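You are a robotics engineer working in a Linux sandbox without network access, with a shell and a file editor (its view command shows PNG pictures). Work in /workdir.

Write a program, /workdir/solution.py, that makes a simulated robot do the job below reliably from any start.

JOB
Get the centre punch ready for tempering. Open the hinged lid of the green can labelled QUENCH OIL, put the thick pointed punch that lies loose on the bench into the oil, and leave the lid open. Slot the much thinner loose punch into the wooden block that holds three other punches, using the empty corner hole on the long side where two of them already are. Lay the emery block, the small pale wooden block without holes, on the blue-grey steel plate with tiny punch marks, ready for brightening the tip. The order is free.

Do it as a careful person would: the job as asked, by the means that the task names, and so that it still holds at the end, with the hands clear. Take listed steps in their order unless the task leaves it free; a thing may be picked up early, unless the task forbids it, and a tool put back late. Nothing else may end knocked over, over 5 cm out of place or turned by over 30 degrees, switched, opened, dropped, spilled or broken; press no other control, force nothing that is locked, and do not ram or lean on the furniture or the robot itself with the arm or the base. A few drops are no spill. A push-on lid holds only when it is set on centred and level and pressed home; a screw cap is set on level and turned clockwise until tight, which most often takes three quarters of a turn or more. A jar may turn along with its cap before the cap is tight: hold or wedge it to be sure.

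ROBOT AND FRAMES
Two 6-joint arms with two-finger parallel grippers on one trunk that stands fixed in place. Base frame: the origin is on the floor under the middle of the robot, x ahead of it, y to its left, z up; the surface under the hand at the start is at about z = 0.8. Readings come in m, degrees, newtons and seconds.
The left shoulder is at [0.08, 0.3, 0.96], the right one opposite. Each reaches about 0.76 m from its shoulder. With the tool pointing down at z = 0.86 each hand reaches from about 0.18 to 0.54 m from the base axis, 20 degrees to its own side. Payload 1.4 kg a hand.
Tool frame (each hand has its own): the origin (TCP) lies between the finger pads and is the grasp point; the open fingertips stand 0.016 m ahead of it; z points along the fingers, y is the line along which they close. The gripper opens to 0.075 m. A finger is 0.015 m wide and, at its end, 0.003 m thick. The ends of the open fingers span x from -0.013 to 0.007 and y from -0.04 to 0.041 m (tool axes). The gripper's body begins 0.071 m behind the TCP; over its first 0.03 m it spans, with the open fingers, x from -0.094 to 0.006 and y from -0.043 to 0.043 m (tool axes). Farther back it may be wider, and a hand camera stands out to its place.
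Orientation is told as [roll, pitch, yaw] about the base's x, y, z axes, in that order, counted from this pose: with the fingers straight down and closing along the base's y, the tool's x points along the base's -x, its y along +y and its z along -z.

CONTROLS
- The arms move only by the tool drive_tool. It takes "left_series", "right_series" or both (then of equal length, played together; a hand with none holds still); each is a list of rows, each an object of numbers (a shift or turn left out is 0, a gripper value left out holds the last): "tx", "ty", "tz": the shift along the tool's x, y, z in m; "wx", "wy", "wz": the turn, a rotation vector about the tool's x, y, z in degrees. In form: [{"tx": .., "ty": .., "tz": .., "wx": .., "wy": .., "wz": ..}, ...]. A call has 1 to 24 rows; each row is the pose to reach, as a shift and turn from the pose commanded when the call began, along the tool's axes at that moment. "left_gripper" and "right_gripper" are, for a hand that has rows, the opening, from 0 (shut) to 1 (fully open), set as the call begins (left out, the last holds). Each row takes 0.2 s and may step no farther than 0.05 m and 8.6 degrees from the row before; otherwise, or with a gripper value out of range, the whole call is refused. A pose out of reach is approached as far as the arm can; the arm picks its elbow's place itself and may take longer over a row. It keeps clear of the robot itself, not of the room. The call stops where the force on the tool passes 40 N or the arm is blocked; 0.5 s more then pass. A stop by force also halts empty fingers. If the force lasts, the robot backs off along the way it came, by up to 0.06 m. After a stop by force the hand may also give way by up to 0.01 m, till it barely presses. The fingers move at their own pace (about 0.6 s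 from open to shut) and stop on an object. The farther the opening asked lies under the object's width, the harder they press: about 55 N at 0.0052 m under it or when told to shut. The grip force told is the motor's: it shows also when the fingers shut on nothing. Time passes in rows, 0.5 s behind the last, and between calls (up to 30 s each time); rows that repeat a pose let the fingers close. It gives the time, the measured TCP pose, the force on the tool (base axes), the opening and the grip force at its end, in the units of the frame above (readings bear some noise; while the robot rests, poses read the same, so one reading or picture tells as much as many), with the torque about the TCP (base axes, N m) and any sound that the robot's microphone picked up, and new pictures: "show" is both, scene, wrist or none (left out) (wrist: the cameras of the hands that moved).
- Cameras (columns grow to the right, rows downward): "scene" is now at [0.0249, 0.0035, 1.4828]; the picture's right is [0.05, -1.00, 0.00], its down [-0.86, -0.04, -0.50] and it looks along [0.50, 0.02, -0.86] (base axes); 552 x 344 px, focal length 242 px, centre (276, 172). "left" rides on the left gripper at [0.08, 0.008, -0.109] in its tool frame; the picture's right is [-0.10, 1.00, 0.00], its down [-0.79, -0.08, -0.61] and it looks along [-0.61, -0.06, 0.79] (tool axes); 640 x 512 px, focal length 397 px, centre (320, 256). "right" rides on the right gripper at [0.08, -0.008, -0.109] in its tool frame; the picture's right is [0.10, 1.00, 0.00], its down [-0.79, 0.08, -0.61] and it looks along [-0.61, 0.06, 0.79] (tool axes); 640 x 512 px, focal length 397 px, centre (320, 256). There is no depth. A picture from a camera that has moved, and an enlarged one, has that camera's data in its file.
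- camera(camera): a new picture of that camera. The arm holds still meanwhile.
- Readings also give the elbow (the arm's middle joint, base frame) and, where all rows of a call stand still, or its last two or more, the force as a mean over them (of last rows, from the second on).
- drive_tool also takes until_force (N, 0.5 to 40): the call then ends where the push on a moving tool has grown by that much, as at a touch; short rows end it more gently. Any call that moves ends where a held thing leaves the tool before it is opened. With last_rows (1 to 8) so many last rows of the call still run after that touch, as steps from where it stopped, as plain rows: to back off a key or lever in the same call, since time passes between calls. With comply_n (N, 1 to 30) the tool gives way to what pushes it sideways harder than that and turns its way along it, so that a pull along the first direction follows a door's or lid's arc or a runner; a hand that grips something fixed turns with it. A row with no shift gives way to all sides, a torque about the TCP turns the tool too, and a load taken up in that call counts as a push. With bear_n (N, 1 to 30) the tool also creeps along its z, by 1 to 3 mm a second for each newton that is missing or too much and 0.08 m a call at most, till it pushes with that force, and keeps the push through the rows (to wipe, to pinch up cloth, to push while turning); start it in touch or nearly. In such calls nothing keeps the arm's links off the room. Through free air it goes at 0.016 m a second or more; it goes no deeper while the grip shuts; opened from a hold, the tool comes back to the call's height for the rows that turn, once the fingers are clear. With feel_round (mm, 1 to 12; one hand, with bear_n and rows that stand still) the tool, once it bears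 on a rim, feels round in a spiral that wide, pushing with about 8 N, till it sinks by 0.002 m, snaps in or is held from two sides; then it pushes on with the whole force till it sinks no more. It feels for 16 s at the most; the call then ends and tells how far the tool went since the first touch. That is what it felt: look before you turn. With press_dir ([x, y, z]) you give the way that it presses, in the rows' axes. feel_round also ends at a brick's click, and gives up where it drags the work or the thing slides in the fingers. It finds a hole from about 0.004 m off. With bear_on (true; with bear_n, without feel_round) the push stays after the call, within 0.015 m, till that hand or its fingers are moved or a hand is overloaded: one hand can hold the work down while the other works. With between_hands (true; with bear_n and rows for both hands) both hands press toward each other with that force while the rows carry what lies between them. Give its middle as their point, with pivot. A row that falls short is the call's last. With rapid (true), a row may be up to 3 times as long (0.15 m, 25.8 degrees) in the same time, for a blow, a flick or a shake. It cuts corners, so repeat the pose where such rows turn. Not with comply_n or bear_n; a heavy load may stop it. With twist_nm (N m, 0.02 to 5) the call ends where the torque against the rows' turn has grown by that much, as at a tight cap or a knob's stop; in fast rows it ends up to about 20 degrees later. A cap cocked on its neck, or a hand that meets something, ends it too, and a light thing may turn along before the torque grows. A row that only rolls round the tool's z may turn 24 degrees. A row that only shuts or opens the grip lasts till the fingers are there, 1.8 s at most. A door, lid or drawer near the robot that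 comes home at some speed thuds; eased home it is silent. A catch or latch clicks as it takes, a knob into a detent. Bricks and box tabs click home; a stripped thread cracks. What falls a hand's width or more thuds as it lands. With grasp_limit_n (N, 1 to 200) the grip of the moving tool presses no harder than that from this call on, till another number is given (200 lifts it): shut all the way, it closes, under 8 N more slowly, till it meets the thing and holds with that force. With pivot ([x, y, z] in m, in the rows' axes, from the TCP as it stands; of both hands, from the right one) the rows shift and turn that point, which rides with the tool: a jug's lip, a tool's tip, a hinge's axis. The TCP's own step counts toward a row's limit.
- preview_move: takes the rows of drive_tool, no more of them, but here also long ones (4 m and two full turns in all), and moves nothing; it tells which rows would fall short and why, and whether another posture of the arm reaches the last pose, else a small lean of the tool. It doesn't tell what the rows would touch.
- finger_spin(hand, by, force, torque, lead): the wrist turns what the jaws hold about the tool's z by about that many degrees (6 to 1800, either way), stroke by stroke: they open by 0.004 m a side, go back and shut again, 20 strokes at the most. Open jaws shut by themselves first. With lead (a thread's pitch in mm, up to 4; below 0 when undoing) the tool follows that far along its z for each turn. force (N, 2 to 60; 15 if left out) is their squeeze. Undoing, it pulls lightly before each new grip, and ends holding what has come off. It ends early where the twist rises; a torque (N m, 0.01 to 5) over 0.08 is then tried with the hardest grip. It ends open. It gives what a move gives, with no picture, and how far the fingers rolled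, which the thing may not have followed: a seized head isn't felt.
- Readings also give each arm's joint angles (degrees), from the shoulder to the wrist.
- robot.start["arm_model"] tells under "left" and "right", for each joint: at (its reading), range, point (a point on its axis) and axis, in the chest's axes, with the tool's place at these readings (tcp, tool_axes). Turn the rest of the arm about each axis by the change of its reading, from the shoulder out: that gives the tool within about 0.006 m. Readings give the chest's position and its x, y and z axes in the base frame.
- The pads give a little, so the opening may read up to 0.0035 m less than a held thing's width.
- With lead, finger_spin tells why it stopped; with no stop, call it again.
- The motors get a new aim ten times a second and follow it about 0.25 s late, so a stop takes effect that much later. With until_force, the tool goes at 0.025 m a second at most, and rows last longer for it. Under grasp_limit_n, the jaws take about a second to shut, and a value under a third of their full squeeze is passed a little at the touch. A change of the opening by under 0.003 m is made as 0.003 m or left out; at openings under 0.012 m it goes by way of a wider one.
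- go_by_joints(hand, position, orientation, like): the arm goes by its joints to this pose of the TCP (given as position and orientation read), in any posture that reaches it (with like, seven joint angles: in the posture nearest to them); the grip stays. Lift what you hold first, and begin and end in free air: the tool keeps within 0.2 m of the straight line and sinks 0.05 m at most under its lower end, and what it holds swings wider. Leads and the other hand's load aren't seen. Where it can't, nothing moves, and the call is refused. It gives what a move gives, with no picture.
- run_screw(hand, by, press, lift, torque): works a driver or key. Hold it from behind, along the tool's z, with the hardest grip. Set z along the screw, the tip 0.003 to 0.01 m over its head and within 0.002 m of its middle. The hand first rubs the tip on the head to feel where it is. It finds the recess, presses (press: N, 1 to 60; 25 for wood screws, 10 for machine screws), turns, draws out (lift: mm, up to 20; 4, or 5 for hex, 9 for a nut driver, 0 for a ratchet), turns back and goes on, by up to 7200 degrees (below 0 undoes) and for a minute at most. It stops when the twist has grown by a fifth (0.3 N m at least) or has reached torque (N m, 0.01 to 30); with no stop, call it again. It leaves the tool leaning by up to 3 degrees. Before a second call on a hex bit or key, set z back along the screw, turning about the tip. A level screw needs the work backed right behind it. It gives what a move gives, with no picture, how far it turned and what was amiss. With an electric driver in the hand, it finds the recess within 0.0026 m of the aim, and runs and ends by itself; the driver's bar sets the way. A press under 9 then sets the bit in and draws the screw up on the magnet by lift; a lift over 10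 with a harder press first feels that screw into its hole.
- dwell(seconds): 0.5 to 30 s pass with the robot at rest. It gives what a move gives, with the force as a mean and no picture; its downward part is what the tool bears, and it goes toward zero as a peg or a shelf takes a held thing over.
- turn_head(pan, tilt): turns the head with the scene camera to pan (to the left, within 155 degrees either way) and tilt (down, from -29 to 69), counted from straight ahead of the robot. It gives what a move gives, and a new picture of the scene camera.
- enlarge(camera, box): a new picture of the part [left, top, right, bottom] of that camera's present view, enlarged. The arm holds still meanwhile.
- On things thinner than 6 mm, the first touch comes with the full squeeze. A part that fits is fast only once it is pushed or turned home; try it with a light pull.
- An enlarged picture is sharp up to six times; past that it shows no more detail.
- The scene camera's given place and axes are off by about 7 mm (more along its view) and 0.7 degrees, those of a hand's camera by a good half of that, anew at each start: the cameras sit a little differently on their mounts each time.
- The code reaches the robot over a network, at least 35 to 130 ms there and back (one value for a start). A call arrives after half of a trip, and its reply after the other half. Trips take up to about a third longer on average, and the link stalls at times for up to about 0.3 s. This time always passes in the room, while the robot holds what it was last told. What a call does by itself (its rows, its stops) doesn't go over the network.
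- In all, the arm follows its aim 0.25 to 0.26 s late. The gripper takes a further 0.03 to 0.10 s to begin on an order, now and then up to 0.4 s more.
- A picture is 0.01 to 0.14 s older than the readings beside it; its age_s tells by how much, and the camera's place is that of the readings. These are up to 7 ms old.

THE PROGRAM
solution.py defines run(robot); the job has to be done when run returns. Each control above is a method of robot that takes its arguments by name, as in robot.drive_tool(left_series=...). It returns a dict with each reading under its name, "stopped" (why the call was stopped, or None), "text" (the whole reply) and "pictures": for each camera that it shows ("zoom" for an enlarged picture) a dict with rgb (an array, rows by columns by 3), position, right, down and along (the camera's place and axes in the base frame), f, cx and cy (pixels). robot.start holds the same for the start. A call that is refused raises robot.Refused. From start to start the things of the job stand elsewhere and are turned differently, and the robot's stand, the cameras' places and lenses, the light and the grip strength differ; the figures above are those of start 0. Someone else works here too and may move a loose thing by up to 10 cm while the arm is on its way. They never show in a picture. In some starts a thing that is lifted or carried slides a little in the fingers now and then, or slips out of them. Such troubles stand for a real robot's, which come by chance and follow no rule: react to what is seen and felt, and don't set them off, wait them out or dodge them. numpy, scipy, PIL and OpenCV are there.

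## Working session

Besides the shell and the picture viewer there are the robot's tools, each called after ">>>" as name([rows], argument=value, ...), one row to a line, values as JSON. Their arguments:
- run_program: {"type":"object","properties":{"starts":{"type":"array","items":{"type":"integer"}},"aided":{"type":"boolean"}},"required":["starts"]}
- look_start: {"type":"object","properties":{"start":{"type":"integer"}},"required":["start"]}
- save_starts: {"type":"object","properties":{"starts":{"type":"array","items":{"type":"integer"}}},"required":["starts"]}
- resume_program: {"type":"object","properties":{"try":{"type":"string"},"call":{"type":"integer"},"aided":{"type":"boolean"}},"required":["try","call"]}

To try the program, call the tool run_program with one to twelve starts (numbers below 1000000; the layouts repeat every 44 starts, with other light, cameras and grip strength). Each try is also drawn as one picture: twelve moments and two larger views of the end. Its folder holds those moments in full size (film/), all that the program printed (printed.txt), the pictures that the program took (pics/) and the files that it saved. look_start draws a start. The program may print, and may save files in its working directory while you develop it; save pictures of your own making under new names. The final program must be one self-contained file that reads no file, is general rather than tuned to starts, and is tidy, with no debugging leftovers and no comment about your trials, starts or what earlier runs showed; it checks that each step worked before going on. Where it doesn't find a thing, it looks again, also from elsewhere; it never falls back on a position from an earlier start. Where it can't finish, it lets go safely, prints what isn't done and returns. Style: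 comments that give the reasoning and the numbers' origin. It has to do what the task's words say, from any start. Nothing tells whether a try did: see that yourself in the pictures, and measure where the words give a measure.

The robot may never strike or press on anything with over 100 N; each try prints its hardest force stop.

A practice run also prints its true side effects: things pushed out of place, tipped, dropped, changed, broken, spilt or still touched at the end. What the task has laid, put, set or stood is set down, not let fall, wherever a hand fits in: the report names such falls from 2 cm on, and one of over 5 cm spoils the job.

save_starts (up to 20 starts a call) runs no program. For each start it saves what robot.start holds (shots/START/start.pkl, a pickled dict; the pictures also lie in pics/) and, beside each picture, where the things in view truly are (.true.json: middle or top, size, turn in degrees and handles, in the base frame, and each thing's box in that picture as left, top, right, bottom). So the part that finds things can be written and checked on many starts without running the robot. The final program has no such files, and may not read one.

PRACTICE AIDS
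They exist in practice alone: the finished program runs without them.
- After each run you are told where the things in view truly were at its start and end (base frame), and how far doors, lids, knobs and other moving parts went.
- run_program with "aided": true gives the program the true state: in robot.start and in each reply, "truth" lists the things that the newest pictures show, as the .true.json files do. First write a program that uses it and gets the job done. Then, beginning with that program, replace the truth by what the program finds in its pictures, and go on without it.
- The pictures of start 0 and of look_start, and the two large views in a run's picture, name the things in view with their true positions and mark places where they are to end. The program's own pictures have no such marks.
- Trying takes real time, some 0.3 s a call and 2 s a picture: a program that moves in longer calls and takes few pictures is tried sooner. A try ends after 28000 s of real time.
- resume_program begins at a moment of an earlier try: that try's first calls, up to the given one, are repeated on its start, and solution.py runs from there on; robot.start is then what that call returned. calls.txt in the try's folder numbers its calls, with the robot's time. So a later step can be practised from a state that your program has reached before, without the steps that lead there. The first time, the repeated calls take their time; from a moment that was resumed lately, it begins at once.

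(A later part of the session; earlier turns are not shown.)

>>> run_program(starts=[6,7,8,9,10,11,24,29], aided=true)

```text
start 6: the program ran to its end; ended at 412 s after 240 calls; force stops 0; side effects: none; picture: runs/019_start6/film.png
truly, at the start (base frame, m): quench can lid middle [0.55, -0.043, 0.986], turned to -0.0 degrees (shut 0.0, open 105.0); stout centre punch middle [0.432, -0.197, 0.811], turned 130.0 degrees; oil quench can middle [0.549, -0.045, 0.89], turned 158.0 degrees; medium pin punch middle [0.421, -0.012, 0.807], turned -119.0 degrees; second punch block hole top [0.538, 0.089, 0.812], turned -90.0 degrees; emery block middle [0.452, -0.351, 0.811], turned 52.0 degrees; scribed steel plate middle [0.742, -0.164, 0.806], turned -170.0 degrees; abrasives drawer middle [0.57, -0.28, 0.692], slid to 0.0 (shut 0.0, open 0.33); punch drawer middle [0.57, 0.289, 0.692], slid to 0.0 (shut 0.0, open 0.33); punch block middle [0.58, 0.11, 0.83], turned -90.0 degrees; medium flat-nosed punch middle [0.58, 0.089, 0.877], turned -7.0 degrees; long flat-nosed punch middle [0.622, 0.131, 0.887], turned -17.0 degrees; short flat-nosed punch middle [0.622, 0.089, 0.872], turned -18.0 degrees; felt wax pad middle [0.68, 0.54, 0.813]; wire brush middle [0.817, 0.209, 0.814], turned -86.0 degrees
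truly, at the end (base frame, m): quench can lid middle [0.52, -0.117, 1.042], turned to 105.0 degrees (shut 0.0, open 105.0); oil quench can middle [0.549, -0.045, 0.89], turned 158.0 degrees; medium pin punch middle [0.535, 0.091, 0.872], turned 12.0 degrees; second punch block hole top [0.538, 0.089, 0.812], turned -90.0 degrees; emery block middle [0.74, -0.164, 0.823], turned 10.0 degrees; scribed steel plate middle [0.742, -0.164, 0.806], turned -170.0 degrees; vice screw bar middle [0.315, 0.675, 0.846], turned to 0.0 degrees (shut 0.0, open 200.0); vice jaw middle [0.39, 0.675, 0.87], slid to 0.0 (shut 0.0, open 0.08)
truly, parts that move: quench can lid turns from 0 (shut) to 105 (open) degrees: -0 at the start, -0 to 105 on the way, 105 at the end; abrasives drawer slides from 0 (shut) to 330 (open) mm: 0 at the start, 0 to 0 on the way, 0 at the end; punch drawer slides from 0 (shut) to 330 (open) mm: 0 at the start, 0 to 0 on the way, 0 at the end; vice screw bar turns from 0 (shut) to 200 (open) degrees: 0 at the start, 0 to 0 on the way, 0 at the end; vice jaw slides from 0 (shut) to 80 (open) mm: 0 at the start, 0 to 0 on the way, 0 at the end; forge gas knob turns from 0 (shut) to 160 (open) degrees: 0 at the start, 0 to 0 on the way, 0 at the end; forge door turns from 0 (shut) to 110 (open) degrees: 0 at the start, 0 to 0 on the way, 0 at the end; spark button slides from 0 (shut) to 6 (open) mm: -0 at the start, -0 to -0 on the way, -0 at the end
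Looking again: the emery block is not where it was
Looking again: the emery block is not where it was
done ['emery', 'lid', 'thick', 'thin']

start 7: the program ran to its end; ended at 440 s after 296 calls; force stops 0; side effects: none; picture: runs/019_start7/film.png
truly, at the start (base frame, m): quench can lid middle [0.738, 0.072, 0.986], turned to -0.0 degrees (shut 0.0, open 105.0); stout centre punch middle [0.443, -0.084, 0.811], turned -26.0 degrees; oil quench can middle [0.738, 0.074, 0.89], turned -3.0 degrees; medium pin punch middle [0.505, 0.061, 0.807], turned -116.0 degrees; second punch block hole top [0.538, 0.239, 0.812], turned -90.0 degrees; emery block middle [0.633, -0.273, 0.811], turned -37.0 degrees; scribed steel plate middle [0.642, -0.087, 0.806], turned -175.0 degrees; medium flat-nosed punch middle [0.58, 0.239, 0.877], turned -7.0 degrees; punch block middle [0.58, 0.26, 0.83], turned -90.0 degrees; long flat-nosed punch middle [0.622, 0.281, 0.887], turned -17.0 degrees; short flat-nosed punch middle [0.622, 0.239, 0.872], turned -18.0 degrees; punch drawer middle [0.57, 0.439, 0.692], slid to 0.0 (shut 0.0, open 0.33); abrasives drawer middle [0.57, -0.13, 0.692], slid to 0.0 (shut 0.0, open 0.33); wire brush middle [0.817, 0.359, 0.814], turned -86.0 degrees; forge gas knob middle [0.837, -0.338, 0.835], turned to 0.0 degrees (shut 0.0, open 160.0)
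truly, at the end (base frame, m): quench can lid middle [0.742, 0.151, 1.042], turned to 105.0 degrees (shut 0.0, open 105.0); oil quench can middle [0.738, 0.074, 0.89], turned -3.0 degrees; medium pin punch middle [0.54, 0.239, 0.872], turned 61.0 degrees; second punch block hole top [0.538, 0.239, 0.812], turned -90.0 degrees; emery block middle [0.64, -0.085, 0.823], turned 5.0 degrees; scribed steel plate middle [0.642, -0.087, 0.806], turned -175.0 degrees; vice screw bar middle [0.315, 0.825, 0.846], turned to 0.0 degrees (shut 0.0, open 200.0); vice jaw middle [0.39, 0.825, 0.87], slid to 0.0 (shut 0.0, open 0.08)
truly, parts that move: quench can lid turns from 0 (shut) to 105 (open) degrees: -0 at the start, -0 to 105 on the way, 105 at the end; punch drawer slides from 0 (shut) to 330 (open) mm: 0 at the start, 0 to 0 on the way, 0 at the end; abrasives drawer slides from 0 (shut) to 330 (open) mm: 0 at the start, 0 to 0 on the way, 0 at the end; forge gas knob turns from 0 (shut) to 160 (open) degrees: 0 at the start, 0 to 0 on the way, 0 at the end; vice screw bar turns from 0 (shut) to 200 (open) degrees: 0 at the start, 0 to 0 on the way, 0 at the end; vice jaw slides from 0 (shut) to 80 (open) mm: 0 at the start, 0 to 0 on the way, 0 at the end; bench grinder switch turns from -7 (shut) to 7 (open) degrees: -7 at the start, -7 to -7 on the way, -7 at the end; forge door turns from 0 (shut) to 110 (open) degrees: 0 at the start, 0 to 0 on the way, 0 at the end
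Looking again: the emery block is not where it was
Looking again: the right hand was stopped: stopped in row 7 (right hand): the held thing left the tool; the commanded pose is now the measured one
Looking again: the right arm was stopped on its way: stopped in row 8 (right hand): the held thing left the tool; the commanded pose is now the measured one
done ['emery', 'lid', 'thick', 'thin']

start 8: the program ran to its end; ended at 401 s after 241 calls; force stops 0; side effects: none; picture: runs/019_start8/film.png
truly, at the start (base frame, m): quench can lid middle [0.533, 0.118, 0.986], turned to -0.0 degrees (shut 0.0, open 105.0); stout centre punch middle [0.33, -0.117, 0.811], turned 83.0 degrees; oil quench can middle [0.531, 0.118, 0.89], turned 76.0 degrees; medium pin punch middle [0.315, 0.12, 0.807], turned 103.0 degrees; second punch block hole top [0.438, 0.289, 0.812], turned -90.0 degrees; emery block middle [0.427, -0.047, 0.811], turned 179.0 degrees; scribed steel plate middle [0.652, -0.117, 0.806], turned 121.0 degrees; medium flat-nosed punch middle [0.48, 0.289, 0.877], turned -7.0 degrees; punch block middle [0.48, 0.31, 0.83], turned -90.0 degrees; short flat-nosed punch middle [0.522, 0.289, 0.872], turned -18.0 degrees; long flat-nosed punch middle [0.522, 0.331, 0.887], turned -17.0 degrees; punch drawer middle [0.47, 0.489, 0.692], slid to 0.0 (shut 0.0, open 0.33); abrasives drawer middle [0.47, -0.08, 0.692], slid to 0.0 (shut 0.0, open 0.33); wire brush middle [0.717, 0.409, 0.814], turned -86.0 degrees; forge gas knob middle [0.737, -0.288, 0.835], turned to 0.0 degrees (shut 0.0, open 160.0); spark button middle [0.735, -0.35, 0.833], slid to -0.0 (shut 0.0, open 0.006)
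truly, at the end (base frame, m): quench can lid middle [0.456, 0.136, 1.042], turned to 105.0 degrees (shut 0.0, open 105.0); oil quench can middle [0.531, 0.118, 0.89], turned 76.0 degrees; medium pin punch middle [0.436, 0.286, 0.872], turned 47.0 degrees; second punch block hole top [0.438, 0.289, 0.812], turned -90.0 degrees; emery block middle [0.653, -0.117, 0.823], turned 151.0 degrees; scribed steel plate middle [0.652, -0.117, 0.806], turned 121.0 degrees; vice jaw middle [0.29, 0.875, 0.87], slid to 0.0 (shut 0.0, open 0.08)
truly, parts that move: quench can lid turns from 0 (shut) to 105 (open) degrees: -0 at the start, -0 to 105 on the way, 105 at the end; punch drawer slides from 0 (shut) to 330 (open) mm: 0 at the start, 0 to 0 on the way, 0 at the end; abrasives drawer slides from 0 (shut) to 330 (open) mm: 0 at the start, 0 to 0 on the way, 0 at the end; forge gas knob turns from 0 (shut) to 160 (open) degrees: 0 at the start, 0 to 0 on the way, 0 at the end; spark button slides from 0 (shut) to 6 (open) mm: -0 at the start, -0 to -0 on the way, -0 at the end; forge door turns from 0 (shut) to 110 (open) degrees: 0 at the start, 0 to 0 on the way, 0 at the end; vice jaw slides from 0 (shut) to 80 (open) mm: 0 at the start, 0 to 0 on the way, 0 at the end; vice screw bar turns from 0 (shut) to 200 (open) degrees: 0 at the start, 0 to 0 on the way, 0 at the end
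Looking again: the emery block is not where it was
done ['emery', 'lid', 'thick', 'thin']

start 9: the program ran to its end; ended at 509 s after 301 calls; force stops 0; side effects: none; picture: runs/019_start9/film.png
truly, at the start (base frame, m): quench can lid middle [0.617, 0.106, 0.986], turned to -0.0 degrees (shut 0.0, open 105.0); stout centre punch middle [0.404, -0.08, 0.811], turned -11.0 degrees; oil quench can middle [0.615, 0.107, 0.89], turned 51.0 degrees; medium pin punch middle [0.379, 0.073, 0.807], turned 94.0 degrees; second punch block hole top [0.438, 0.239, 0.812], turned -90.0 degrees; emery block middle [0.518, -0.266, 0.811], turned 27.0 degrees; scribed steel plate middle [0.532, -0.041, 0.806], turned -92.0 degrees; medium flat-nosed punch middle [0.48, 0.239, 0.877], turned -7.0 degrees; punch block middle [0.48, 0.26, 0.83], turned -90.0 degrees; long flat-nosed punch middle [0.522, 0.281, 0.887], turned -17.0 degrees; short flat-nosed punch middle [0.522, 0.239, 0.872], turned -18.0 degrees; abrasives drawer middle [0.47, -0.13, 0.692], slid to 0.0 (shut 0.0, open 0.33); punch drawer middle [0.47, 0.439, 0.692], slid to 0.0 (shut 0.0, open 0.33); forge gas knob middle [0.737, -0.338, 0.835], turned to 0.0 degrees (shut 0.0, open 160.0); wire brush middle [0.717, 0.359, 0.814], turned -86.0 degrees; rusty steel plate middle [0.71, -0.585, 0.805], turned -2.0 degrees
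truly, at the end (base frame, m): quench can lid middle [0.555, 0.156, 1.042], turned to 105.0 degrees (shut 0.0, open 105.0); oil quench can middle [0.615, 0.107, 0.89], turned 51.0 degrees; medium pin punch middle [0.438, 0.238, 0.872], turned 13.0 degrees; second punch block hole top [0.438, 0.239, 0.812], turned -90.0 degrees; emery block middle [0.528, -0.04, 0.823], turned 88.0 degrees; scribed steel plate middle [0.532, -0.041, 0.806], turned -92.0 degrees; vice jaw middle [0.29, 0.825, 0.87], slid to 0.0 (shut 0.0, open 0.08)
truly, parts that move: quench can lid turns from 0 (shut) to 105 (open) degrees: -0 at the start, -0 to 105 on the way, 105 at the end; abrasives drawer slides from 0 (shut) to 330 (open) mm: 0 at the start, 0 to 0 on the way, 0 at the end; punch drawer slides from 0 (shut) to 330 (open) mm: 0 at the start, 0 to 0 on the way, 0 at the end; forge gas knob turns from 0 (shut) to 160 (open) degrees: 0 at the start, 0 to 0 on the way, 0 at the end; forge door turns from 0 (shut) to 110 (open) degrees: 0 at the start, 0 to 0 on the way, 0 at the end; vice jaw slides from 0 (shut) to 80 (open) mm: 0 at the start, 0 to 0 on the way, 0 at the end; bench grinder wheels turns from 0 (shut) to 180 (open) degrees: 0 at the start, 0 to 0 on the way, 0 at the end; bench grinder switch turns from -7 (shut) to 7 (open) degrees: -7 at the start, -7 to -7 on the way, -7 at the end
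Looking again: the emery block is not to be found, or there is no way to move it
Looking again: the emery block is not to be found, or there is no way to move it
Looking again: the emery block is not to be found, or there is no way to move it
Looking again: the emery block is not to be found, or there is no way to move it
Looking again: the emery block is not to be found, or there is no way to move it
done ['emery', 'lid', 'thick', 'thin']

start 10: the program ran to its end; ended at 539 s after 304 calls; force stops 0; side effects: none; picture: runs/019_start10/film.png
truly, at the start (base frame, m): quench can lid middle [0.6, 0.02, 0.986], turned to -0.0 degrees (shut 0.0, open 105.0); stout centre punch middle [0.552, -0.12, 0.811], turned -142.0 degrees; oil quench can middle [0.6, 0.018, 0.89], turned 171.0 degrees; medium pin punch middle [0.443, 0.076, 0.807], turned 161.0 degrees; second punch block hole top [0.538, 0.189, 0.812], turned -90.0 degrees; emery block middle [0.569, -0.334, 0.811], turned 49.0 degrees; scribed steel plate middle [0.759, -0.092, 0.806], turned 7.0 degrees; punch block middle [0.58, 0.21, 0.83], turned -90.0 degrees; medium flat-nosed punch middle [0.58, 0.189, 0.877], turned -7.0 degrees; long flat-nosed punch middle [0.622, 0.231, 0.887], turned -17.0 degrees; short flat-nosed punch middle [0.622, 0.189, 0.872], turned -18.0 degrees; punch drawer middle [0.57, 0.389, 0.692], slid to 0.0 (shut 0.0, open 0.33); abrasives drawer middle [0.57, -0.18, 0.692], slid to 0.0 (shut 0.0, open 0.33); wire brush middle [0.817, 0.309, 0.814], turned -86.0 degrees; beeswax tin middle [0.75, 0.55, 0.811], turned -90.0 degrees
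truly, at the end (base frame, m): quench can lid middle [0.588, -0.058, 1.042], turned to 105.0 degrees (shut 0.0, open 105.0); stout centre punch middle [0.601, 0.02, 0.843], turned 26.0 degrees; oil quench can middle [0.6, 0.018, 0.89], turned 171.0 degrees; medium pin punch middle [0.537, 0.192, 0.872], turned -12.0 degrees; second punch block hole top [0.538, 0.189, 0.812], turned -90.0 degrees; emery block middle [0.757, -0.093, 0.823], turned 15.0 degrees; scribed steel plate middle [0.759, -0.092, 0.806], turned 7.0 degrees; vice screw bar middle [0.315, 0.775, 0.846], turned to 0.0 degrees (shut 0.0, open 200.0); vice jaw middle [0.39, 0.775, 0.87], slid to 0.0 (shut 0.0, open 0.08)
truly, parts that move: quench can lid turns from 0 (shut) to 105 (open) degrees: -0 at the start, -0 to 105 on the way, 105 at the end; punch drawer slides from 0 (shut) to 330 (open) mm: 0 at the start, 0 to 0 on the way, 0 at the end; abrasives drawer slides from 0 (shut) to 330 (open) mm: 0 at the start, 0 to 0 on the way, 0 at the end; vice screw bar turns from 0 (shut) to 200 (open) degrees: 0 at the start, 0 to 0 on the way, 0 at the end; vice jaw slides from 0 (shut) to 80 (open) mm: 0 at the start, 0 to 0 on the way, 0 at the end; forge gas knob turns from 0 (shut) to 160 (open) degrees: 0 at the start, 0 to 0 on the way, 0 at the end; spark button slides from 0 (shut) to 6 (open) mm: -0 at the start, -0 to -0 on the way, -0 at the end; forge door turns from 0 (shut) to 110 (open) degrees: 0 at the start, 0 to 0 on the way, 0 at the end
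Looking again: the emery block is not where it was
Looking again: the centre punch is not where it was
done ['emery', 'lid', 'thick', 'thin']

start 11: the program ran to its end; ended at 371 s after 235 calls; force stops 0; side effects: none; picture: runs/019_start11/film.png
truly, at the start (base frame, m): quench can lid middle [0.6, 0.042, 0.986], turned to -0.0 degrees (shut 0.0, open 105.0); stout centre punch middle [0.381, -0.149, 0.811], turned -109.0 degrees; oil quench can middle [0.598, 0.043, 0.89], turned 53.0 degrees; medium pin punch middle [0.387, 0.072, 0.807], turned 178.0 degrees; second punch block hole top [0.488, 0.189, 0.812], turned -90.0 degrees; emery block middle [0.586, -0.309, 0.811], turned 107.0 degrees; scribed steel plate middle [0.715, -0.238, 0.806], turned -97.0 degrees; punch block middle [0.53, 0.21, 0.83], turned -90.0 degrees; medium flat-nosed punch middle [0.53, 0.189, 0.877], turned -7.0 degrees; long flat-nosed punch middle [0.572, 0.231, 0.887], turned -17.0 degrees; short flat-nosed punch middle [0.572, 0.189, 0.872], turned -18.0 degrees; punch drawer middle [0.52, 0.389, 0.692], slid to 0.0 (shut 0.0, open 0.33); abrasives drawer middle [0.52, -0.18, 0.692], slid to 0.0 (shut 0.0, open 0.33); wire brush middle [0.767, 0.309, 0.814], turned -86.0 degrees; beeswax tin middle [0.7, 0.55, 0.811], turned -90.0 degrees; forge gas knob middle [0.787, -0.388, 0.835], turned to 0.0 degrees (shut 0.0, open 160.0)
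truly, at the end (base frame, m): quench can lid middle [0.536, 0.089, 1.042], turned to 105.0 degrees (shut 0.0, open 105.0); oil quench can middle [0.598, 0.043, 0.89], turned 53.0 degrees; medium pin punch middle [0.488, 0.188, 0.872], turned 24.0 degrees; second punch block hole top [0.488, 0.189, 0.812], turned -90.0 degrees; emery block middle [0.718, -0.236, 0.823], turned -147.0 degrees; scribed steel plate middle [0.715, -0.238, 0.806], turned -97.0 degrees; vice screw bar middle [0.265, 0.775, 0.846], turned to 0.0 degrees (shut 0.0, open 200.0); vice jaw middle [0.34, 0.775, 0.87], slid to 0.0 (shut 0.0, open 0.08)
truly, parts that move: quench can lid turns from 0 (shut) to 105 (open) degrees: -0 at the start, -0 to 105 on the way, 105 at the end; punch drawer slides from 0 (shut) to 330 (open) mm: 0 at the start, 0 to 0 on the way, 0 at the end; abrasives drawer slides from 0 (shut) to 330 (open) mm: 0 at the start, 0 to 0 on the way, 0 at the end; forge gas knob turns from 0 (shut) to 160 (open) degrees: 0 at the start, 0 to 0 on the way, 0 at the end; vice screw bar turns from 0 (shut) to 200 (open) degrees: 0 at the start, 0 to 0 on the way, 0 at the end; vice jaw slides from 0 (shut) to 80 (open) mm: 0 at the start, 0 to 0 on the way, 0 at the end; forge door turns from 0 (shut) to 110 (open) degrees: 0 at the start, 0 to 0 on the way, 0 at the end; spark button slides from 0 (shut) to 6 (open) mm: -0 at the start, -0 to -0 on the way, -0 at the end
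Looking again: the emery block is not where it was
done ['emery', 'lid', 'thick', 'thin']

start 24: the program ran to its end; ended at 412 s after 250 calls; force stops 0; side effects: none; picture: runs/019_start24/film.png
truly, at the start (base frame, m): quench can lid middle [0.627, 0.111, 0.986], turned to -0.0 degrees (shut 0.0, open 105.0); stout centre punch middle [0.33, -0.093, 0.811], turned 178.0 degrees; oil quench can middle [0.629, 0.111, 0.89], turned -102.0 degrees; medium pin punch middle [0.332, 0.214, 0.807], turned 95.0 degrees; second punch block hole top [0.438, 0.289, 0.812], turned -90.0 degrees; emery block middle [0.468, -0.106, 0.811], turned -7.0 degrees; scribed steel plate middle [0.609, -0.168, 0.806], turned 72.0 degrees; medium flat-nosed punch middle [0.48, 0.289, 0.877], turned -7.0 degrees; punch block middle [0.48, 0.31, 0.83], turned -90.0 degrees; short flat-nosed punch middle [0.522, 0.289, 0.872], turned -18.0 degrees; long flat-nosed punch middle [0.522, 0.331, 0.887], turned -17.0 degrees; punch drawer middle [0.47, 0.489, 0.692], slid to 0.0 (shut 0.0, open 0.33); abrasives drawer middle [0.47, -0.08, 0.692], slid to 0.0 (shut 0.0, open 0.33); wire brush middle [0.717, 0.409, 0.814], turned -86.0 degrees; forge gas knob middle [0.737, -0.288, 0.835], turned to 0.0 degrees (shut 0.0, open 160.0); rusty steel plate middle [0.71, -0.535, 0.805], turned -2.0 degrees
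truly, at the end (base frame, m): quench can lid middle [0.705, 0.095, 1.042], turned to 105.0 degrees (shut 0.0, open 105.0); oil quench can middle [0.629, 0.111, 0.89], turned -102.0 degrees; medium pin punch middle [0.435, 0.29, 0.872], turned 40.0 degrees; second punch block hole top [0.438, 0.289, 0.812], turned -90.0 degrees; emery block middle [0.607, -0.169, 0.823], turned 62.0 degrees; scribed steel plate middle [0.609, -0.168, 0.806], turned 72.0 degrees; vice jaw middle [0.29, 0.875, 0.87], slid to 0.0 (shut 0.0, open 0.08)
truly, parts that move: quench can lid turns from 0 (shut) to 105 (open) degrees: -0 at the start, -0 to 105 on the way, 105 at the end; punch drawer slides from 0 (shut) to 330 (open) mm: 0 at the start, 0 to 0 on the way, 0 at the end; abrasives drawer slides from 0 (shut) to 330 (open) mm: 0 at the start, 0 to 0 on the way, 0 at the end; forge gas knob turns from 0 (shut) to 160 (open) degrees: 0 at the start, 0 to 0 on the way, 0 at the end; forge door turns from 0 (shut) to 110 (open) degrees: 0 at the start, 0 to 0 on the way, 0 at the end; vice jaw slides from 0 (shut) to 80 (open) mm: 0 at the start, 0 to 0 on the way, 0 at the end; bench grinder wheels turns from 0 (shut) to 180 (open) degrees: 0 at the start, 0 to 0 on the way, 0 at the end; bench grinder switch turns from -7 (shut) to 7 (open) degrees: -7 at the start, -7 to -7 on the way, -7 at the end
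Looking again: the emery block is not where it was
done ['emery', 'lid', 'thick', 'thin']

start 29: the program ran to its end; ended at 374 s after 231 calls; force stops 0; side effects: none; picture: runs/019_start29/film.png
truly, at the start (base frame, m): quench can lid middle [0.604, 0.034, 0.986], turned to -0.0 degrees (shut 0.0, open 105.0); stout centre punch middle [0.431, -0.023, 0.811], turned -75.0 degrees; oil quench can middle [0.606, 0.034, 0.89], turned -78.0 degrees; medium pin punch middle [0.344, 0.213, 0.807], turned 69.0 degrees; second punch block hole top [0.438, 0.239, 0.812], turned -90.0 degrees; emery block middle [0.32, -0.12, 0.811], turned -74.0 degrees; scribed steel plate middle [0.625, -0.181, 0.806], turned 112.0 degrees; medium flat-nosed punch middle [0.48, 0.239, 0.877], turned -7.0 degrees; punch block middle [0.48, 0.26, 0.83], turned -90.0 degrees; long flat-nosed punch middle [0.522, 0.281, 0.887], turned -17.0 degrees; short flat-nosed punch middle [0.522, 0.239, 0.872], turned -18.0 degrees; abrasives drawer middle [0.47, -0.13, 0.692], slid to 0.0 (shut 0.0, open 0.33); punch drawer middle [0.47, 0.439, 0.692], slid to 0.0 (shut 0.0, open 0.33); forge gas knob middle [0.737, -0.338, 0.835], turned to 0.0 degrees (shut 0.0, open 160.0); wire brush middle [0.717, 0.359, 0.814], turned -86.0 degrees; rusty steel plate middle [0.71, -0.585, 0.805], turned -2.0 degrees
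truly, at the end (base frame, m): quench can lid middle [0.682, 0.05, 1.042], turned to 105.0 degrees (shut 0.0, open 105.0); oil quench can middle [0.606, 0.034, 0.89], turned -78.0 degrees; medium pin punch middle [0.437, 0.239, 0.872], turned 55.0 degrees; second punch block hole top [0.438, 0.239, 0.812], turned -90.0 degrees; emery block middle [0.622, -0.177, 0.823], turned 132.0 degrees; scribed steel plate middle [0.625, -0.181, 0.806], turned 112.0 degrees; vice jaw middle [0.29, 0.825, 0.87], slid to 0.0 (shut 0.0, open 0.08)
truly, parts that move: quench can lid turns from 0 (shut) to 105 (open) degrees: -0 at the start, -0 to 105 on the way, 105 at the end; abrasives drawer slides from 0 (shut) to 330 (open) mm: 0 at the start, 0 to 0 on the way, 0 at the end; punch drawer slides from 0 (shut) to 330 (open) mm: 0 at the start, 0 to 0 on the way, 0 at the end; forge gas knob turns from 0 (shut) to 160 (open) degrees: 0 at the start, 0 to 0 on the way, 0 at the end; forge door turns from 0 (shut) to 110 (open) degrees: 0 at the start, 0 to 0 on the way, 0 at the end; vice jaw slides from 0 (shut) to 80 (open) mm: 0 at the start, 0 to 0 on the way, 0 at the end; spark button slides from 0 (shut) to 6 (open) mm: -0 at the start, -0 to -0 on the way, -0 at the end; vice screw bar turns from 0 (shut) to 200 (open) degrees: 0 at the start, 0 to 0 on the way, 0 at the end
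done ['emery', 'lid', 'thick', 'thin']
```

```bash
cd /workdir; ls; ls dev dev/parts; wc -l dev/parts/*.py dev/devlib.py dev/m_job.py; cat dev/n.sh dev/build.sh dev/m_job.py
```

```text
dev
pics
runs
shots
solution.py
start0
dev:
build.sh
c26.png
cands.pkl
common.py
devlib.py
exp1.py
exp2.py
exp3.py
exp4.py
kin.py
m.png
m_all.py
m_data.py
m_job.py
m_lid.py
m_prep.py
mont.py
n.sh
ortho.png
parts
t1.py
t10.py
t11.py
t12.py
t13.py
t14.py
t15.py
t16.py
t17.py
t18.py
t19.py
t2.py
t20.py
t21.py
t22.py
t23.py
t24.py
t25.py
t26.py
t27.py
t3.py
t30.py
t31.py
t32.py
t33.py
t34.py
t35.py
t36.py
t37.py
t38.py
t39.py
t4.py
t40.py
t5.py
t6.py
t7.py
t8.py
t9.py
tab.py

dev/parts:
p0_head.py
p1_kin.py
p2_route.py
p3_arm.py
p4_view.py
p5_calib.py
p6_find.py
p7_plan.py
p8_shop.py
p9_job.py
    45 dev/parts/p0_head.py
   266 dev/parts/p1_kin.py
    67 dev/parts/p2_route.py
   195 dev/parts/p3_arm.py
   153 dev/parts/p4_view.py
   104 dev/parts/p5_calib.py
   307 dev/parts/p6_find.py
   319 dev/parts/p7_plan.py
   181 dev/parts/p8_shop.py
   325 dev/parts/p9_job.py
    62 dev/devlib.py
     8 dev/m_job.py
  2032 total
#!/bin/sh
# short notes of runs
for r in "$@"; do echo "== $r"; grep "${G:- hold \| put \| enter \|TROUBLE\| lever\| swung\| wall }" /workdir/runs/$r/notes.txt | sed 's/ yaw\/tilt//; s/true err/T/; s/model elev //; s/\([0-9]\)\.\([] ]\)/\1\2/g; s/\([0-9]\)\.0 /\1 /g; s/\[ */[/g; s/  */ /g' | awk '{ if ($2=="hold") { s=$0; sub(/.* T /,"",s); printf "%s %s | ", substr($3,1,1),s } else print $0 }' | cut -c1-260; done
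#!/bin/sh
cd /workdir/dev; cat parts/p*.py devlib.py $1 > ../solution.py; python3 -m py_compile ../solution.py && rm -rf ../__pycache__
def run(robot):
    robot=Spy(robot); job=Job(robot)
    try:
        job.prepare(); save_state(job,'state.pkl'); NOTE('prepared')
        job.work()
        print('done',sorted(job.done))
    finally:
        finish()
```

```bash
cd /workdir/dev; cat parts/p0_head.py parts/p1_kin.py parts/p2_route.py
```

```text
"""Get the centre punch ready for tempering.

The head camera maps the bench and finds the things by their outlines. The
hand cameras are located on that map by the bench's texture, which calibrates
the arms. Every grasp is planned together with its set-down, against a model
of the arm and of what stands on the bench, and every step is checked by a
fresh look before the next begins. Lengths are in metres, angles in radians.
"""
import itertools
from dataclasses import dataclass, replace

import cv2
import numpy as np
from scipy.optimize import least_squares
from scipy.spatial.transform import Rotation

DEG = np.pi / 180
UP = np.array([0.0, 0.0, 1.0])
HANDS = ("left", "right")
SIDE = {"left": 1.0, "right": -1.0}

# Sizes of the things, measured in enlarged pictures.
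BENCH_Z, WORK_DEPTH = 0.8, 0.445          # behind this depth stands the tall gear
CAN_RADIUS, CAN_FOOT, CAN_FLOOR_Z, CAN_RIM_Z = 0.052, 0.12, 0.806, 0.98
LID_RADIUS, LID_Z = 0.055, 0.986
HINGE_OUT, HINGE_Z = 0.059, 0.984       # the hinge pin, from the can's axis
KNOB_OUT, KNOB_Z = 0.030, 1.010         # the knob's head, opposite the hinge
KNOB_RADIUS, KNOB_HALF_HEIGHT = 0.011, 0.006
LID_STOP = 105 * DEG                    # the lid rests here, leaning back
RACK = (0.135, 0.09, 0.06)              # the wooden block with six holes
HOLE_PITCH, HOLE_RADIUS, HOLE_FLOOR_Z = 0.042, 0.014, 0.812
# The holes, with the one to be filled first: two punches stand in line with it, one beside the far one.
EMPTY_HOLES = HOLE_PITCH * np.array([(-1, 0.5), (-1, -0.5), (0, -0.5)])
FILLED_HOLES = HOLE_PITCH * np.array([(0, 0.5), (1, 0.5), (1, -0.5)])
STANDING_TOP_Z = (0.945, 0.965, 0.965)  # the tips of the punches in them
RACK_TOP_Z = BENCH_Z + RACK[2]
SIZE = {"thin": (0.120, 0.014, 0.014), "thick": (0.116, 0.022, 0.022),
        "emery": (0.110, 0.042, 0.023), "plate": (0.100, 0.070, 0.012),
        "rack": RACK}


class Trouble(Exception):
    """A step did not go as planned; the caller looks again and retries."""


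# ---------------------------------------------------------------- kinematics

def turn(axis, angle):
    """Rotation matrices about a base axis (0, 1, 2), for any array of angles."""
    angle = np.asarray(angle, float)
    i, j = (axis + 1) % 3, (axis + 2) % 3
    m = np.zeros(angle.shape + (3, 3))
    m[..., axis, axis] = 1
    m[..., i, i] = m[..., j, j] = np.cos(angle)
    m[..., j, i] = np.sin(angle)
    m[..., i, j] = -np.sin(angle)
    return m


def apply(rot, vector):
    return (rot @ np.asarray(vector, float)[..., None])[..., 0]


def flip(rot):
    return np.swapaxes(rot, -1, -2)


def norm(vector):
    return np.linalg.norm(vector, axis=-1)


def unit(vector):
    return vector / norm(vector)[..., None]


def heading(yaw):
    return turn(2, yaw)[..., 0]


def wrap(angle, period=2 * np.pi):
    return (angle + period / 2) % period - period / 2


def grid(*axes):
    """Every combination of the given values, as one flat array per axis."""
    return [a.ravel() for a in np.meshgrid(*axes, indexing="ij")]


TOOL_DOWN = np.diag([-1.0, 1.0, -1.0])

# Link lengths and joint ranges, read off robot.start["arm_model"]. Its third
# joint is a dummy and is left out. The ranges stop 8 degrees short of the
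# straight elbow and 12 short of where the wrist's pitch and roll axes line up,
# since a small change of pose takes a large change of the joints there.
SHOULDER_OUT, UPPER_ARM, FOREARM, FOREARM_BEND, WRIST_LINK = 0.02, 0.264, 0.2522, 13.76 * DEG, 0.0739
WRIST_TO_TCP = np.array([0.044, 0.0, 0.1665])
Q_MIN = np.array([-148, -88, 22, -88, 12, -118]) * DEG
Q_MAX = np.array([173, 118, 175, 88, 168, 118]) * DEG
MOST_INWARD = 60 * DEG      # swung farther in, the arm would near the trunk


class Chain:
    """An arm's geometry; `stance` shifts and tilts its base from the nominal place."""

    def __init__(self, hand, stance=(0,) * 6):
        self.side = SIDE[hand]
        self.base = np.array([0.06, 0.3 * self.side, 0.96]) + stance[:3]
        self.tilt = Rotation.from_rotvec(stance[3:]).as_matrix()

    def links(self, q):
        """Shoulder, elbow, wrist pitch and wrist centre points; wrist and tool axes."""
        plane = self.tilt @ turn(2, -self.side * q[..., 0])
        shoulder = self.base + SHOULDER_OUT * plane[..., 0]
        elbow = shoulder + UPPER_ARM * (plane @ turn(1, q[..., 1]))[..., 2]
        pitch = elbow + FOREARM * (plane @ turn(1, q[..., 1] + q[..., 2] - FOREARM_BEND))[..., 2]
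        wrist_axes = plane @ turn(1, q[..., 1:4].sum(-1))
        centre = pitch + WRIST_LINK * wrist_axes[..., 2]
        rot = wrist_axes @ turn(0, -self.side * (q[..., 4] - np.pi / 2)) @ turn(2, -self.side * q[..., 5])
        return shoulder, elbow, pitch, centre, wrist_axes, rot

    def forward(self, q):
        *_, centre, _, rot = self.links(q)
        return centre + apply(rot, WRIST_TO_TCP), rot

    def inverse(self, pos, rot):
        """Joint angles for tool poses; out of reach the elbow comes out straight."""
        centre = (pos - apply(rot, WRIST_TO_TCP) - self.base) @ self.tilt
        azimuth = np.arctan2(centre[..., 1], centre[..., 0])
        local = turn(2, -azimuth) @ self.tilt.T @ rot
        swing = np.arcsin(np.clip(-local[..., 1, 2], -1, 1))
        pitch = np.arctan2(local[..., 0, 2], local[..., 2, 2]) % (2 * np.pi)
        roll = np.arctan2(local[..., 1, 0], local[..., 1, 1])
        out = norm(centre[..., :2]) - SHOULDER_OUT - WRIST_LINK * np.sin(pitch)
        up = centre[..., 2] - WRIST_LINK * np.cos(pitch)
        bend = np.arccos(np.clip((out**2 + up**2 - UPPER_ARM**2 - FOREARM**2) / (2 * UPPER_ARM * FOREARM), -1, 1))
        lift = np.arctan2(out, up) - np.arctan2(FOREARM * np.sin(bend), UPPER_ARM + FOREARM * np.cos(bend))
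        elbow = bend + FOREARM_BEND
        return np.stack([-self.side * azimuth, lift, elbow, pitch - lift - elbow,
                         np.pi / 2 - self.side * swing, -self.side * roll], -1)

    def levers(self, q, point):
        """How far a point of the tool rises for a radian of each joint."""
        def height(angles):
            pos, rot = self.forward(angles)
            return (pos + apply(rot, point))[..., 2]
        return (height(q[..., None, :] + 1e-4 * np.eye(6)) - height(q)[..., None]) / 1e-4

    def moments(self, q):
        """For each joint, the lever of the weight that it holds up, in the hand's weights."""
        shoulder, elbow, pitch, centre, wrist_axes, rot = self.links(q)
        out = heading(-self.side * q[..., 0])
        wrist = ((centre + 0.04 * rot[..., 2] - pitch) * out).sum(-1)
        fore = wrist + 1.6 * ((pitch - elbow) * out).sum(-1)
        upper = fore + 2.8 * ((elbow - shoulder) * out).sum(-1)
        swing = 0.07 * self.side * (np.cross(rot[..., 2], UP) * wrist_axes[..., 0]).sum(-1)
        return np.stack([0 * wrist, upper, fore, wrist, swing, 0 * wrist], -1)


def tool_axes(yaw, pitch, lean=0.0):
    """The tool, pitched forward from pointing down, leant sideways and yawed."""
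    return turn(2, yaw) @ turn(0, lean) @ turn(1, -np.asarray(pitch)) @ TOOL_DOWN


# ------------------------------------------------------ shapes and clearance

@dataclass
class Thing:
    """A thing on the bench. Its x axis runs along its length: toward the tip
    for a punch, from the hinge to the knob for the can, and for the rack away
    from the end with the hole to be filled. `detail` is the lid's angle for
    the can and the side (1 or -1, along y) of that hole for the rack. The bench
    is told by the middle of its front edge and half the width that is in use."""
    kind: str
    x: float
    y: float
    yaw: float
    detail: float = 0.0

    @property
    def axes(self):
        return turn(2, self.yaw)

    @property
    def centre(self):
        return self.at(0, 0, BENCH_Z + (SIZE[self.kind][2] / 2 if self.kind in SIZE else 0))

    def at(self, along, across, z):
        return np.array([self.x, self.y, z]) + self.axes @ [along, across, 0]


def lid_frame(can, angle):
    """The hinge point and the lid's axes (x toward the knob, z its normal)."""
    return can.at(-HINGE_OUT, 0, HINGE_Z), can.axes @ turn(1, -np.asarray(angle))


LID_MIDDLE = np.array([HINGE_OUT, 0, LID_Z - HINGE_Z])
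KNOB_MIDDLE = np.array([HINGE_OUT + KNOB_OUT, 0, KNOB_Z - HINGE_Z])


def goal_hole(rack):
    return rack.at(*EMPTY_HOLES[0] * [1, rack.detail], RACK_TOP_Z)


def box(centre, axes, size):
    """The signed distance to a box, as a function of points."""
    def distance(points):
        d = abs((points - centre) @ axes) - np.asarray(size) / 2
        return norm(np.maximum(d, 0)) + np.minimum(d.max(-1), 0)
    return distance


def cylinder(centre, axis, radius, length):
    def distance(points):
        along = (points - centre) @ axis
        across = np.sqrt(np.maximum(((points - centre)**2).sum(-1) - along**2, 0)) - radius
        along = abs(along) - length / 2
        return (np.hypot(np.maximum(across, 0), np.maximum(along, 0))
                + np.minimum(np.maximum(across, along), 0))
    return distance


def post(foot, radius, top_z):
    return cylinder(np.array([foot[0], foot[1], (BENCH_Z + top_z) / 2]), UP, radius, top_z - BENCH_Z)


def lid_solid(can, angle, under=0.002, over=0.002):
    """The lid's plate; thickened on one side, it keeps fingers to the other."""
    hinge, axes = lid_frame(can, angle)
    return cylinder(hinge + axes @ (LID_MIDDLE + [0, 0, (over - under) / 2]), axes[:, 2], LID_RADIUS, over + under)


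def knob_solid(can, angle):
    hinge, axes = lid_frame(can, angle)
    return cylinder(hinge + axes @ (KNOB_MIDDLE - [0, 0, 0.009]), axes[:, 2], KNOB_RADIUS, 0.03)


def can_solids(can):
    return [post(can.centre, LID_RADIUS, CAN_RIM_Z + 0.002),
            box(can.centre, can.axes, (CAN_FOOT, CAN_FOOT, 0.012)),
            box(can.at(-HINGE_OUT, 0, HINGE_Z - 0.008), can.axes, (0.012, 0.032, 0.026))]


def standing_solids(rack):
    return [post(rack.at(x, y, 0), 0.011, top) for (x, y), top in zip(FILLED_HOLES * [1, rack.detail], STANDING_TOP_Z)]


def solids(thing):
    if thing.kind == "bench":
        # Forge, pot and grinder stand at the back; vice, tins and anvil to the sides.
        return [box(thing.at(WORK_DEPTH + 0.5, 0, 1.0), thing.axes, (1.0, 3.0, 0.6))] + [
            box(thing.at(0.3, side * (thing.detail + 0.5), BENCH_Z), thing.axes, (0.9, 1.0, 0.3)) for side in (1, -1)]
    if thing.kind == "can":
        return can_solids(thing) + [lid_solid(thing, thing.detail), knob_solid(thing, thing.detail)]
    if thing.kind == "slotted":     # the thin punch in its hole, leaning any way
        return [post(thing.centre, 0.035, HOLE_FLOOR_Z + SIZE["thin"][0])]
    if thing.kind == "laid":        # the emery block on the plate
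        return [box(thing.at(0, 0, BENCH_Z + 0.024), thing.axes, SIZE["emery"])]
    whole = [box(thing.centre, thing.axes, SIZE[thing.kind])]
    return whole + standing_solids(thing) if thing.kind == "rack" else whole


def obstacles(things, without=()):
    return [s for name, thing in things.items() if name not in without for s in solids(thing)]


# The hand in tool axes, measured in side views: a finger's outline as x, z and
# thickness there, then rail, motor, camera strut and camera as x, y, z, radius.
FINGER = np.array([
    (0.007, 0.016, 0.003), (-0.008, 0.016, 0.003), (0.007, 0, 0.005), (-0.022, 0, 0.005),
    (0.007, -0.02, 0.009), (-0.015, -0.02, 0.009), (-0.036, -0.016, 0.008), (-0.05, -0.031, 0.012),
    (0.007, -0.04, 0.015), (-0.022, -0.042, 0.016), (-0.069, -0.043, 0.016), (-0.094, -0.049, 0.02),
    (0.007, -0.062, 0.025), (-0.025, -0.062, 0.025), (-0.058, -0.062, 0.025), (-0.094, -0.066, 0.025)])
BODY = np.array([(x, y, -0.08, 0.013) for x in (-0.083, -0.057, -0.031, -0.005) for y in (-0.04, -0.013, 0.013, 0.04)]
                + [(-0.044, 0, z, 0.033) for z in (-0.11, -0.14, -0.17)] + [(-0.082, 0, -0.1, 0.018)]
                + [(x, 0.005, -0.127, 0.009) for x in (0.01, 0.035, 0.06)] + [(0.091, 0.009, -0.124, 0.02)])
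FULL_GAP, FINGERTIP_Z = 0.075, 0.016


def finger_points(gap):
    x, z, thickness = FINGER.T
    return np.concatenate([np.stack([x, side * (gap / 2 + t), z], -1)
                           for side in (1, -1) for t in (0 * thickness, thickness)])


def clearance(chain, q, gap, shapes, load=None, tips_on_bench=False):
    """The least distance of arm, hand and load (points in tool axes) from the
    shapes and the bench. `tips_on_bench` lets fingertips and load reach the bench."""
    shoulder, elbow, pitch, centre, wrist_axes, rot = chain.links(q)
    sharp = finger_points(gap)
    exempt = np.flatnonzero(sharp[:, 2] > -0.01)
    if load is not None:
        exempt = np.r_[exempt, len(sharp) + np.arange(len(load))]
        sharp = np.concatenate([sharp, load])
    on_hand = centre[..., None, :] + (np.concatenate([sharp, BODY[:, :3] * [1, chain.side, 1]]) + WRIST_TO_TCP) @ flip(rot)
    # The wrist's motor and the forearm, as balls of 0.045 m.
    on_arm = np.stack([centre - 0.055 * wrist_axes[..., 0]] + [pitch + f * (elbow - pitch) for f in (0, 0.2, 0.4, 0.6)], -2)
    points = np.concatenate([on_hand, on_arm], -2)
    room = points[..., 2] - BENCH_Z
    if tips_on_bench:
        room[..., exempt] = 1.0
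    for shape in shapes:
        room = np.minimum(room, shape(points))
    room = (room - np.r_[np.zeros(len(sharp)), BODY[:, 3], [0.045] * 5]).min(-1)
    # The hand's camera can also meet its own arm.
    camera = on_hand[..., -1, :]
    for a, b in ((shoulder, elbow), (elbow, pitch)):
        share = np.clip(((camera - a) * (b - a)).sum(-1) / ((b - a)**2).sum(-1), 0, 1)
        room = np.minimum(room, norm(camera - a - share[..., None] * (b - a)) - 0.07)
    return room


# -------------------------------------------------------------------- routes

# How far the hand moves for one radian of each joint, roughly.
JOINT_LEVER = np.array([0.5, 0.55, 0.4, 0.25, 0.18, 0.13])


def between(a, b, step=0.012):
    """Joint poses on the line from a to b, both ends included."""
    return np.linspace(a, b, int(norm((b - a) * JOINT_LEVER) / step) + 2)


def route(chain, start, goal, gap, shapes, load=None, margin=0.025):
    """Joint waypoints from start to goal that keep clear of the shapes.

    The straight line if it is free, else two random trees grown till they
    meet and then shortened. The margin tapers toward the ends, which may
    themselves lie close to something, and shrinks while no way is found.
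    """
    ends = np.array([start, goal])
    at_ends = clearance(chain, ends, gap, shapes, load) - 0.003

    def free(a, b):
        q = between(a, b)
        need = (at_ends + 0.15 * norm((q[:, None] - ends) * JOINT_LEVER)).min(1)
        return (clearance(chain, q, gap, shapes, load) >= np.minimum(need, margin)).all()

    if free(start, goal):
        return ends
    rng = np.random.default_rng(0)
    # Detours go over things rather than round them: up at the shoulder and elbow.
    floor, ceiling = Q_MIN + 8 * DEG, np.minimum(Q_MAX - 8 * DEG, np.r_[MOST_INWARD, Q_MAX[1:]])
    low = np.maximum(ends.min(0) - np.array([12, 35, 30, 35, 25, 25]) * DEG, floor)
    high = np.minimum(ends.max(0) + np.array([12, 5, 35, 35, 25, 25]) * DEG, ceiling)
    trees = [[[start]], [[goal]]]       # each node is kept as its path from the root

    def grow(tree, target, stride):
        path = min(tree, key=lambda p: norm((p[-1] - target) * JOINT_LEVER))
        distance = norm((target - path[-1]) * JOINT_LEVER)
        node = path[-1] + (target - path[-1]) * min(1.0, stride / max(distance, 1e-9))
        if not free(path[-1], node):
            return None
        tree.append(path + [node])
        return tree[-1]

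    for attempt in range(1, 2400):
        if attempt % 400 == 0:
            margin *= 0.7
        near, far = trees[attempt % 2], trees[1 - attempt % 2]
        # Short steps from a known pose find the way out of a tight spot.
        nearby = near[rng.integers(len(near))][-1] + rng.normal(0, 0.025, 6) / JOINT_LEVER
        target = rng.uniform(low, high) if rng.random() < 0.6 else np.clip(nearby, floor, ceiling)
        branch = grow(near, target, rng.choice([0.04, 0.12, 0.3]))
        other = branch and grow(far, branch[-1], np.inf)
        if other:
            path = branch + other[-2::-1]
            path = path[::-1] if attempt % 2 else path
            for _ in range(40):
                dense = np.concatenate([between(a, b, 0.03)[1:] for a, b in zip(path, path[1:])])
                owner = np.concatenate([[k] * (len(between(a, b, 0.03)) - 1)
                                        for k, (a, b) in enumerate(zip(path, path[1:]))])
                i, j = np.sort(rng.integers(len(dense), size=2))
                if owner[i] < owner[j] and free(dense[i], dense[j]):
                    path = path[:owner[i] + 1] + [dense[i], dense[j]] + path[owner[j] + 1:]
    raise Trouble("no free way for the arm")
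```

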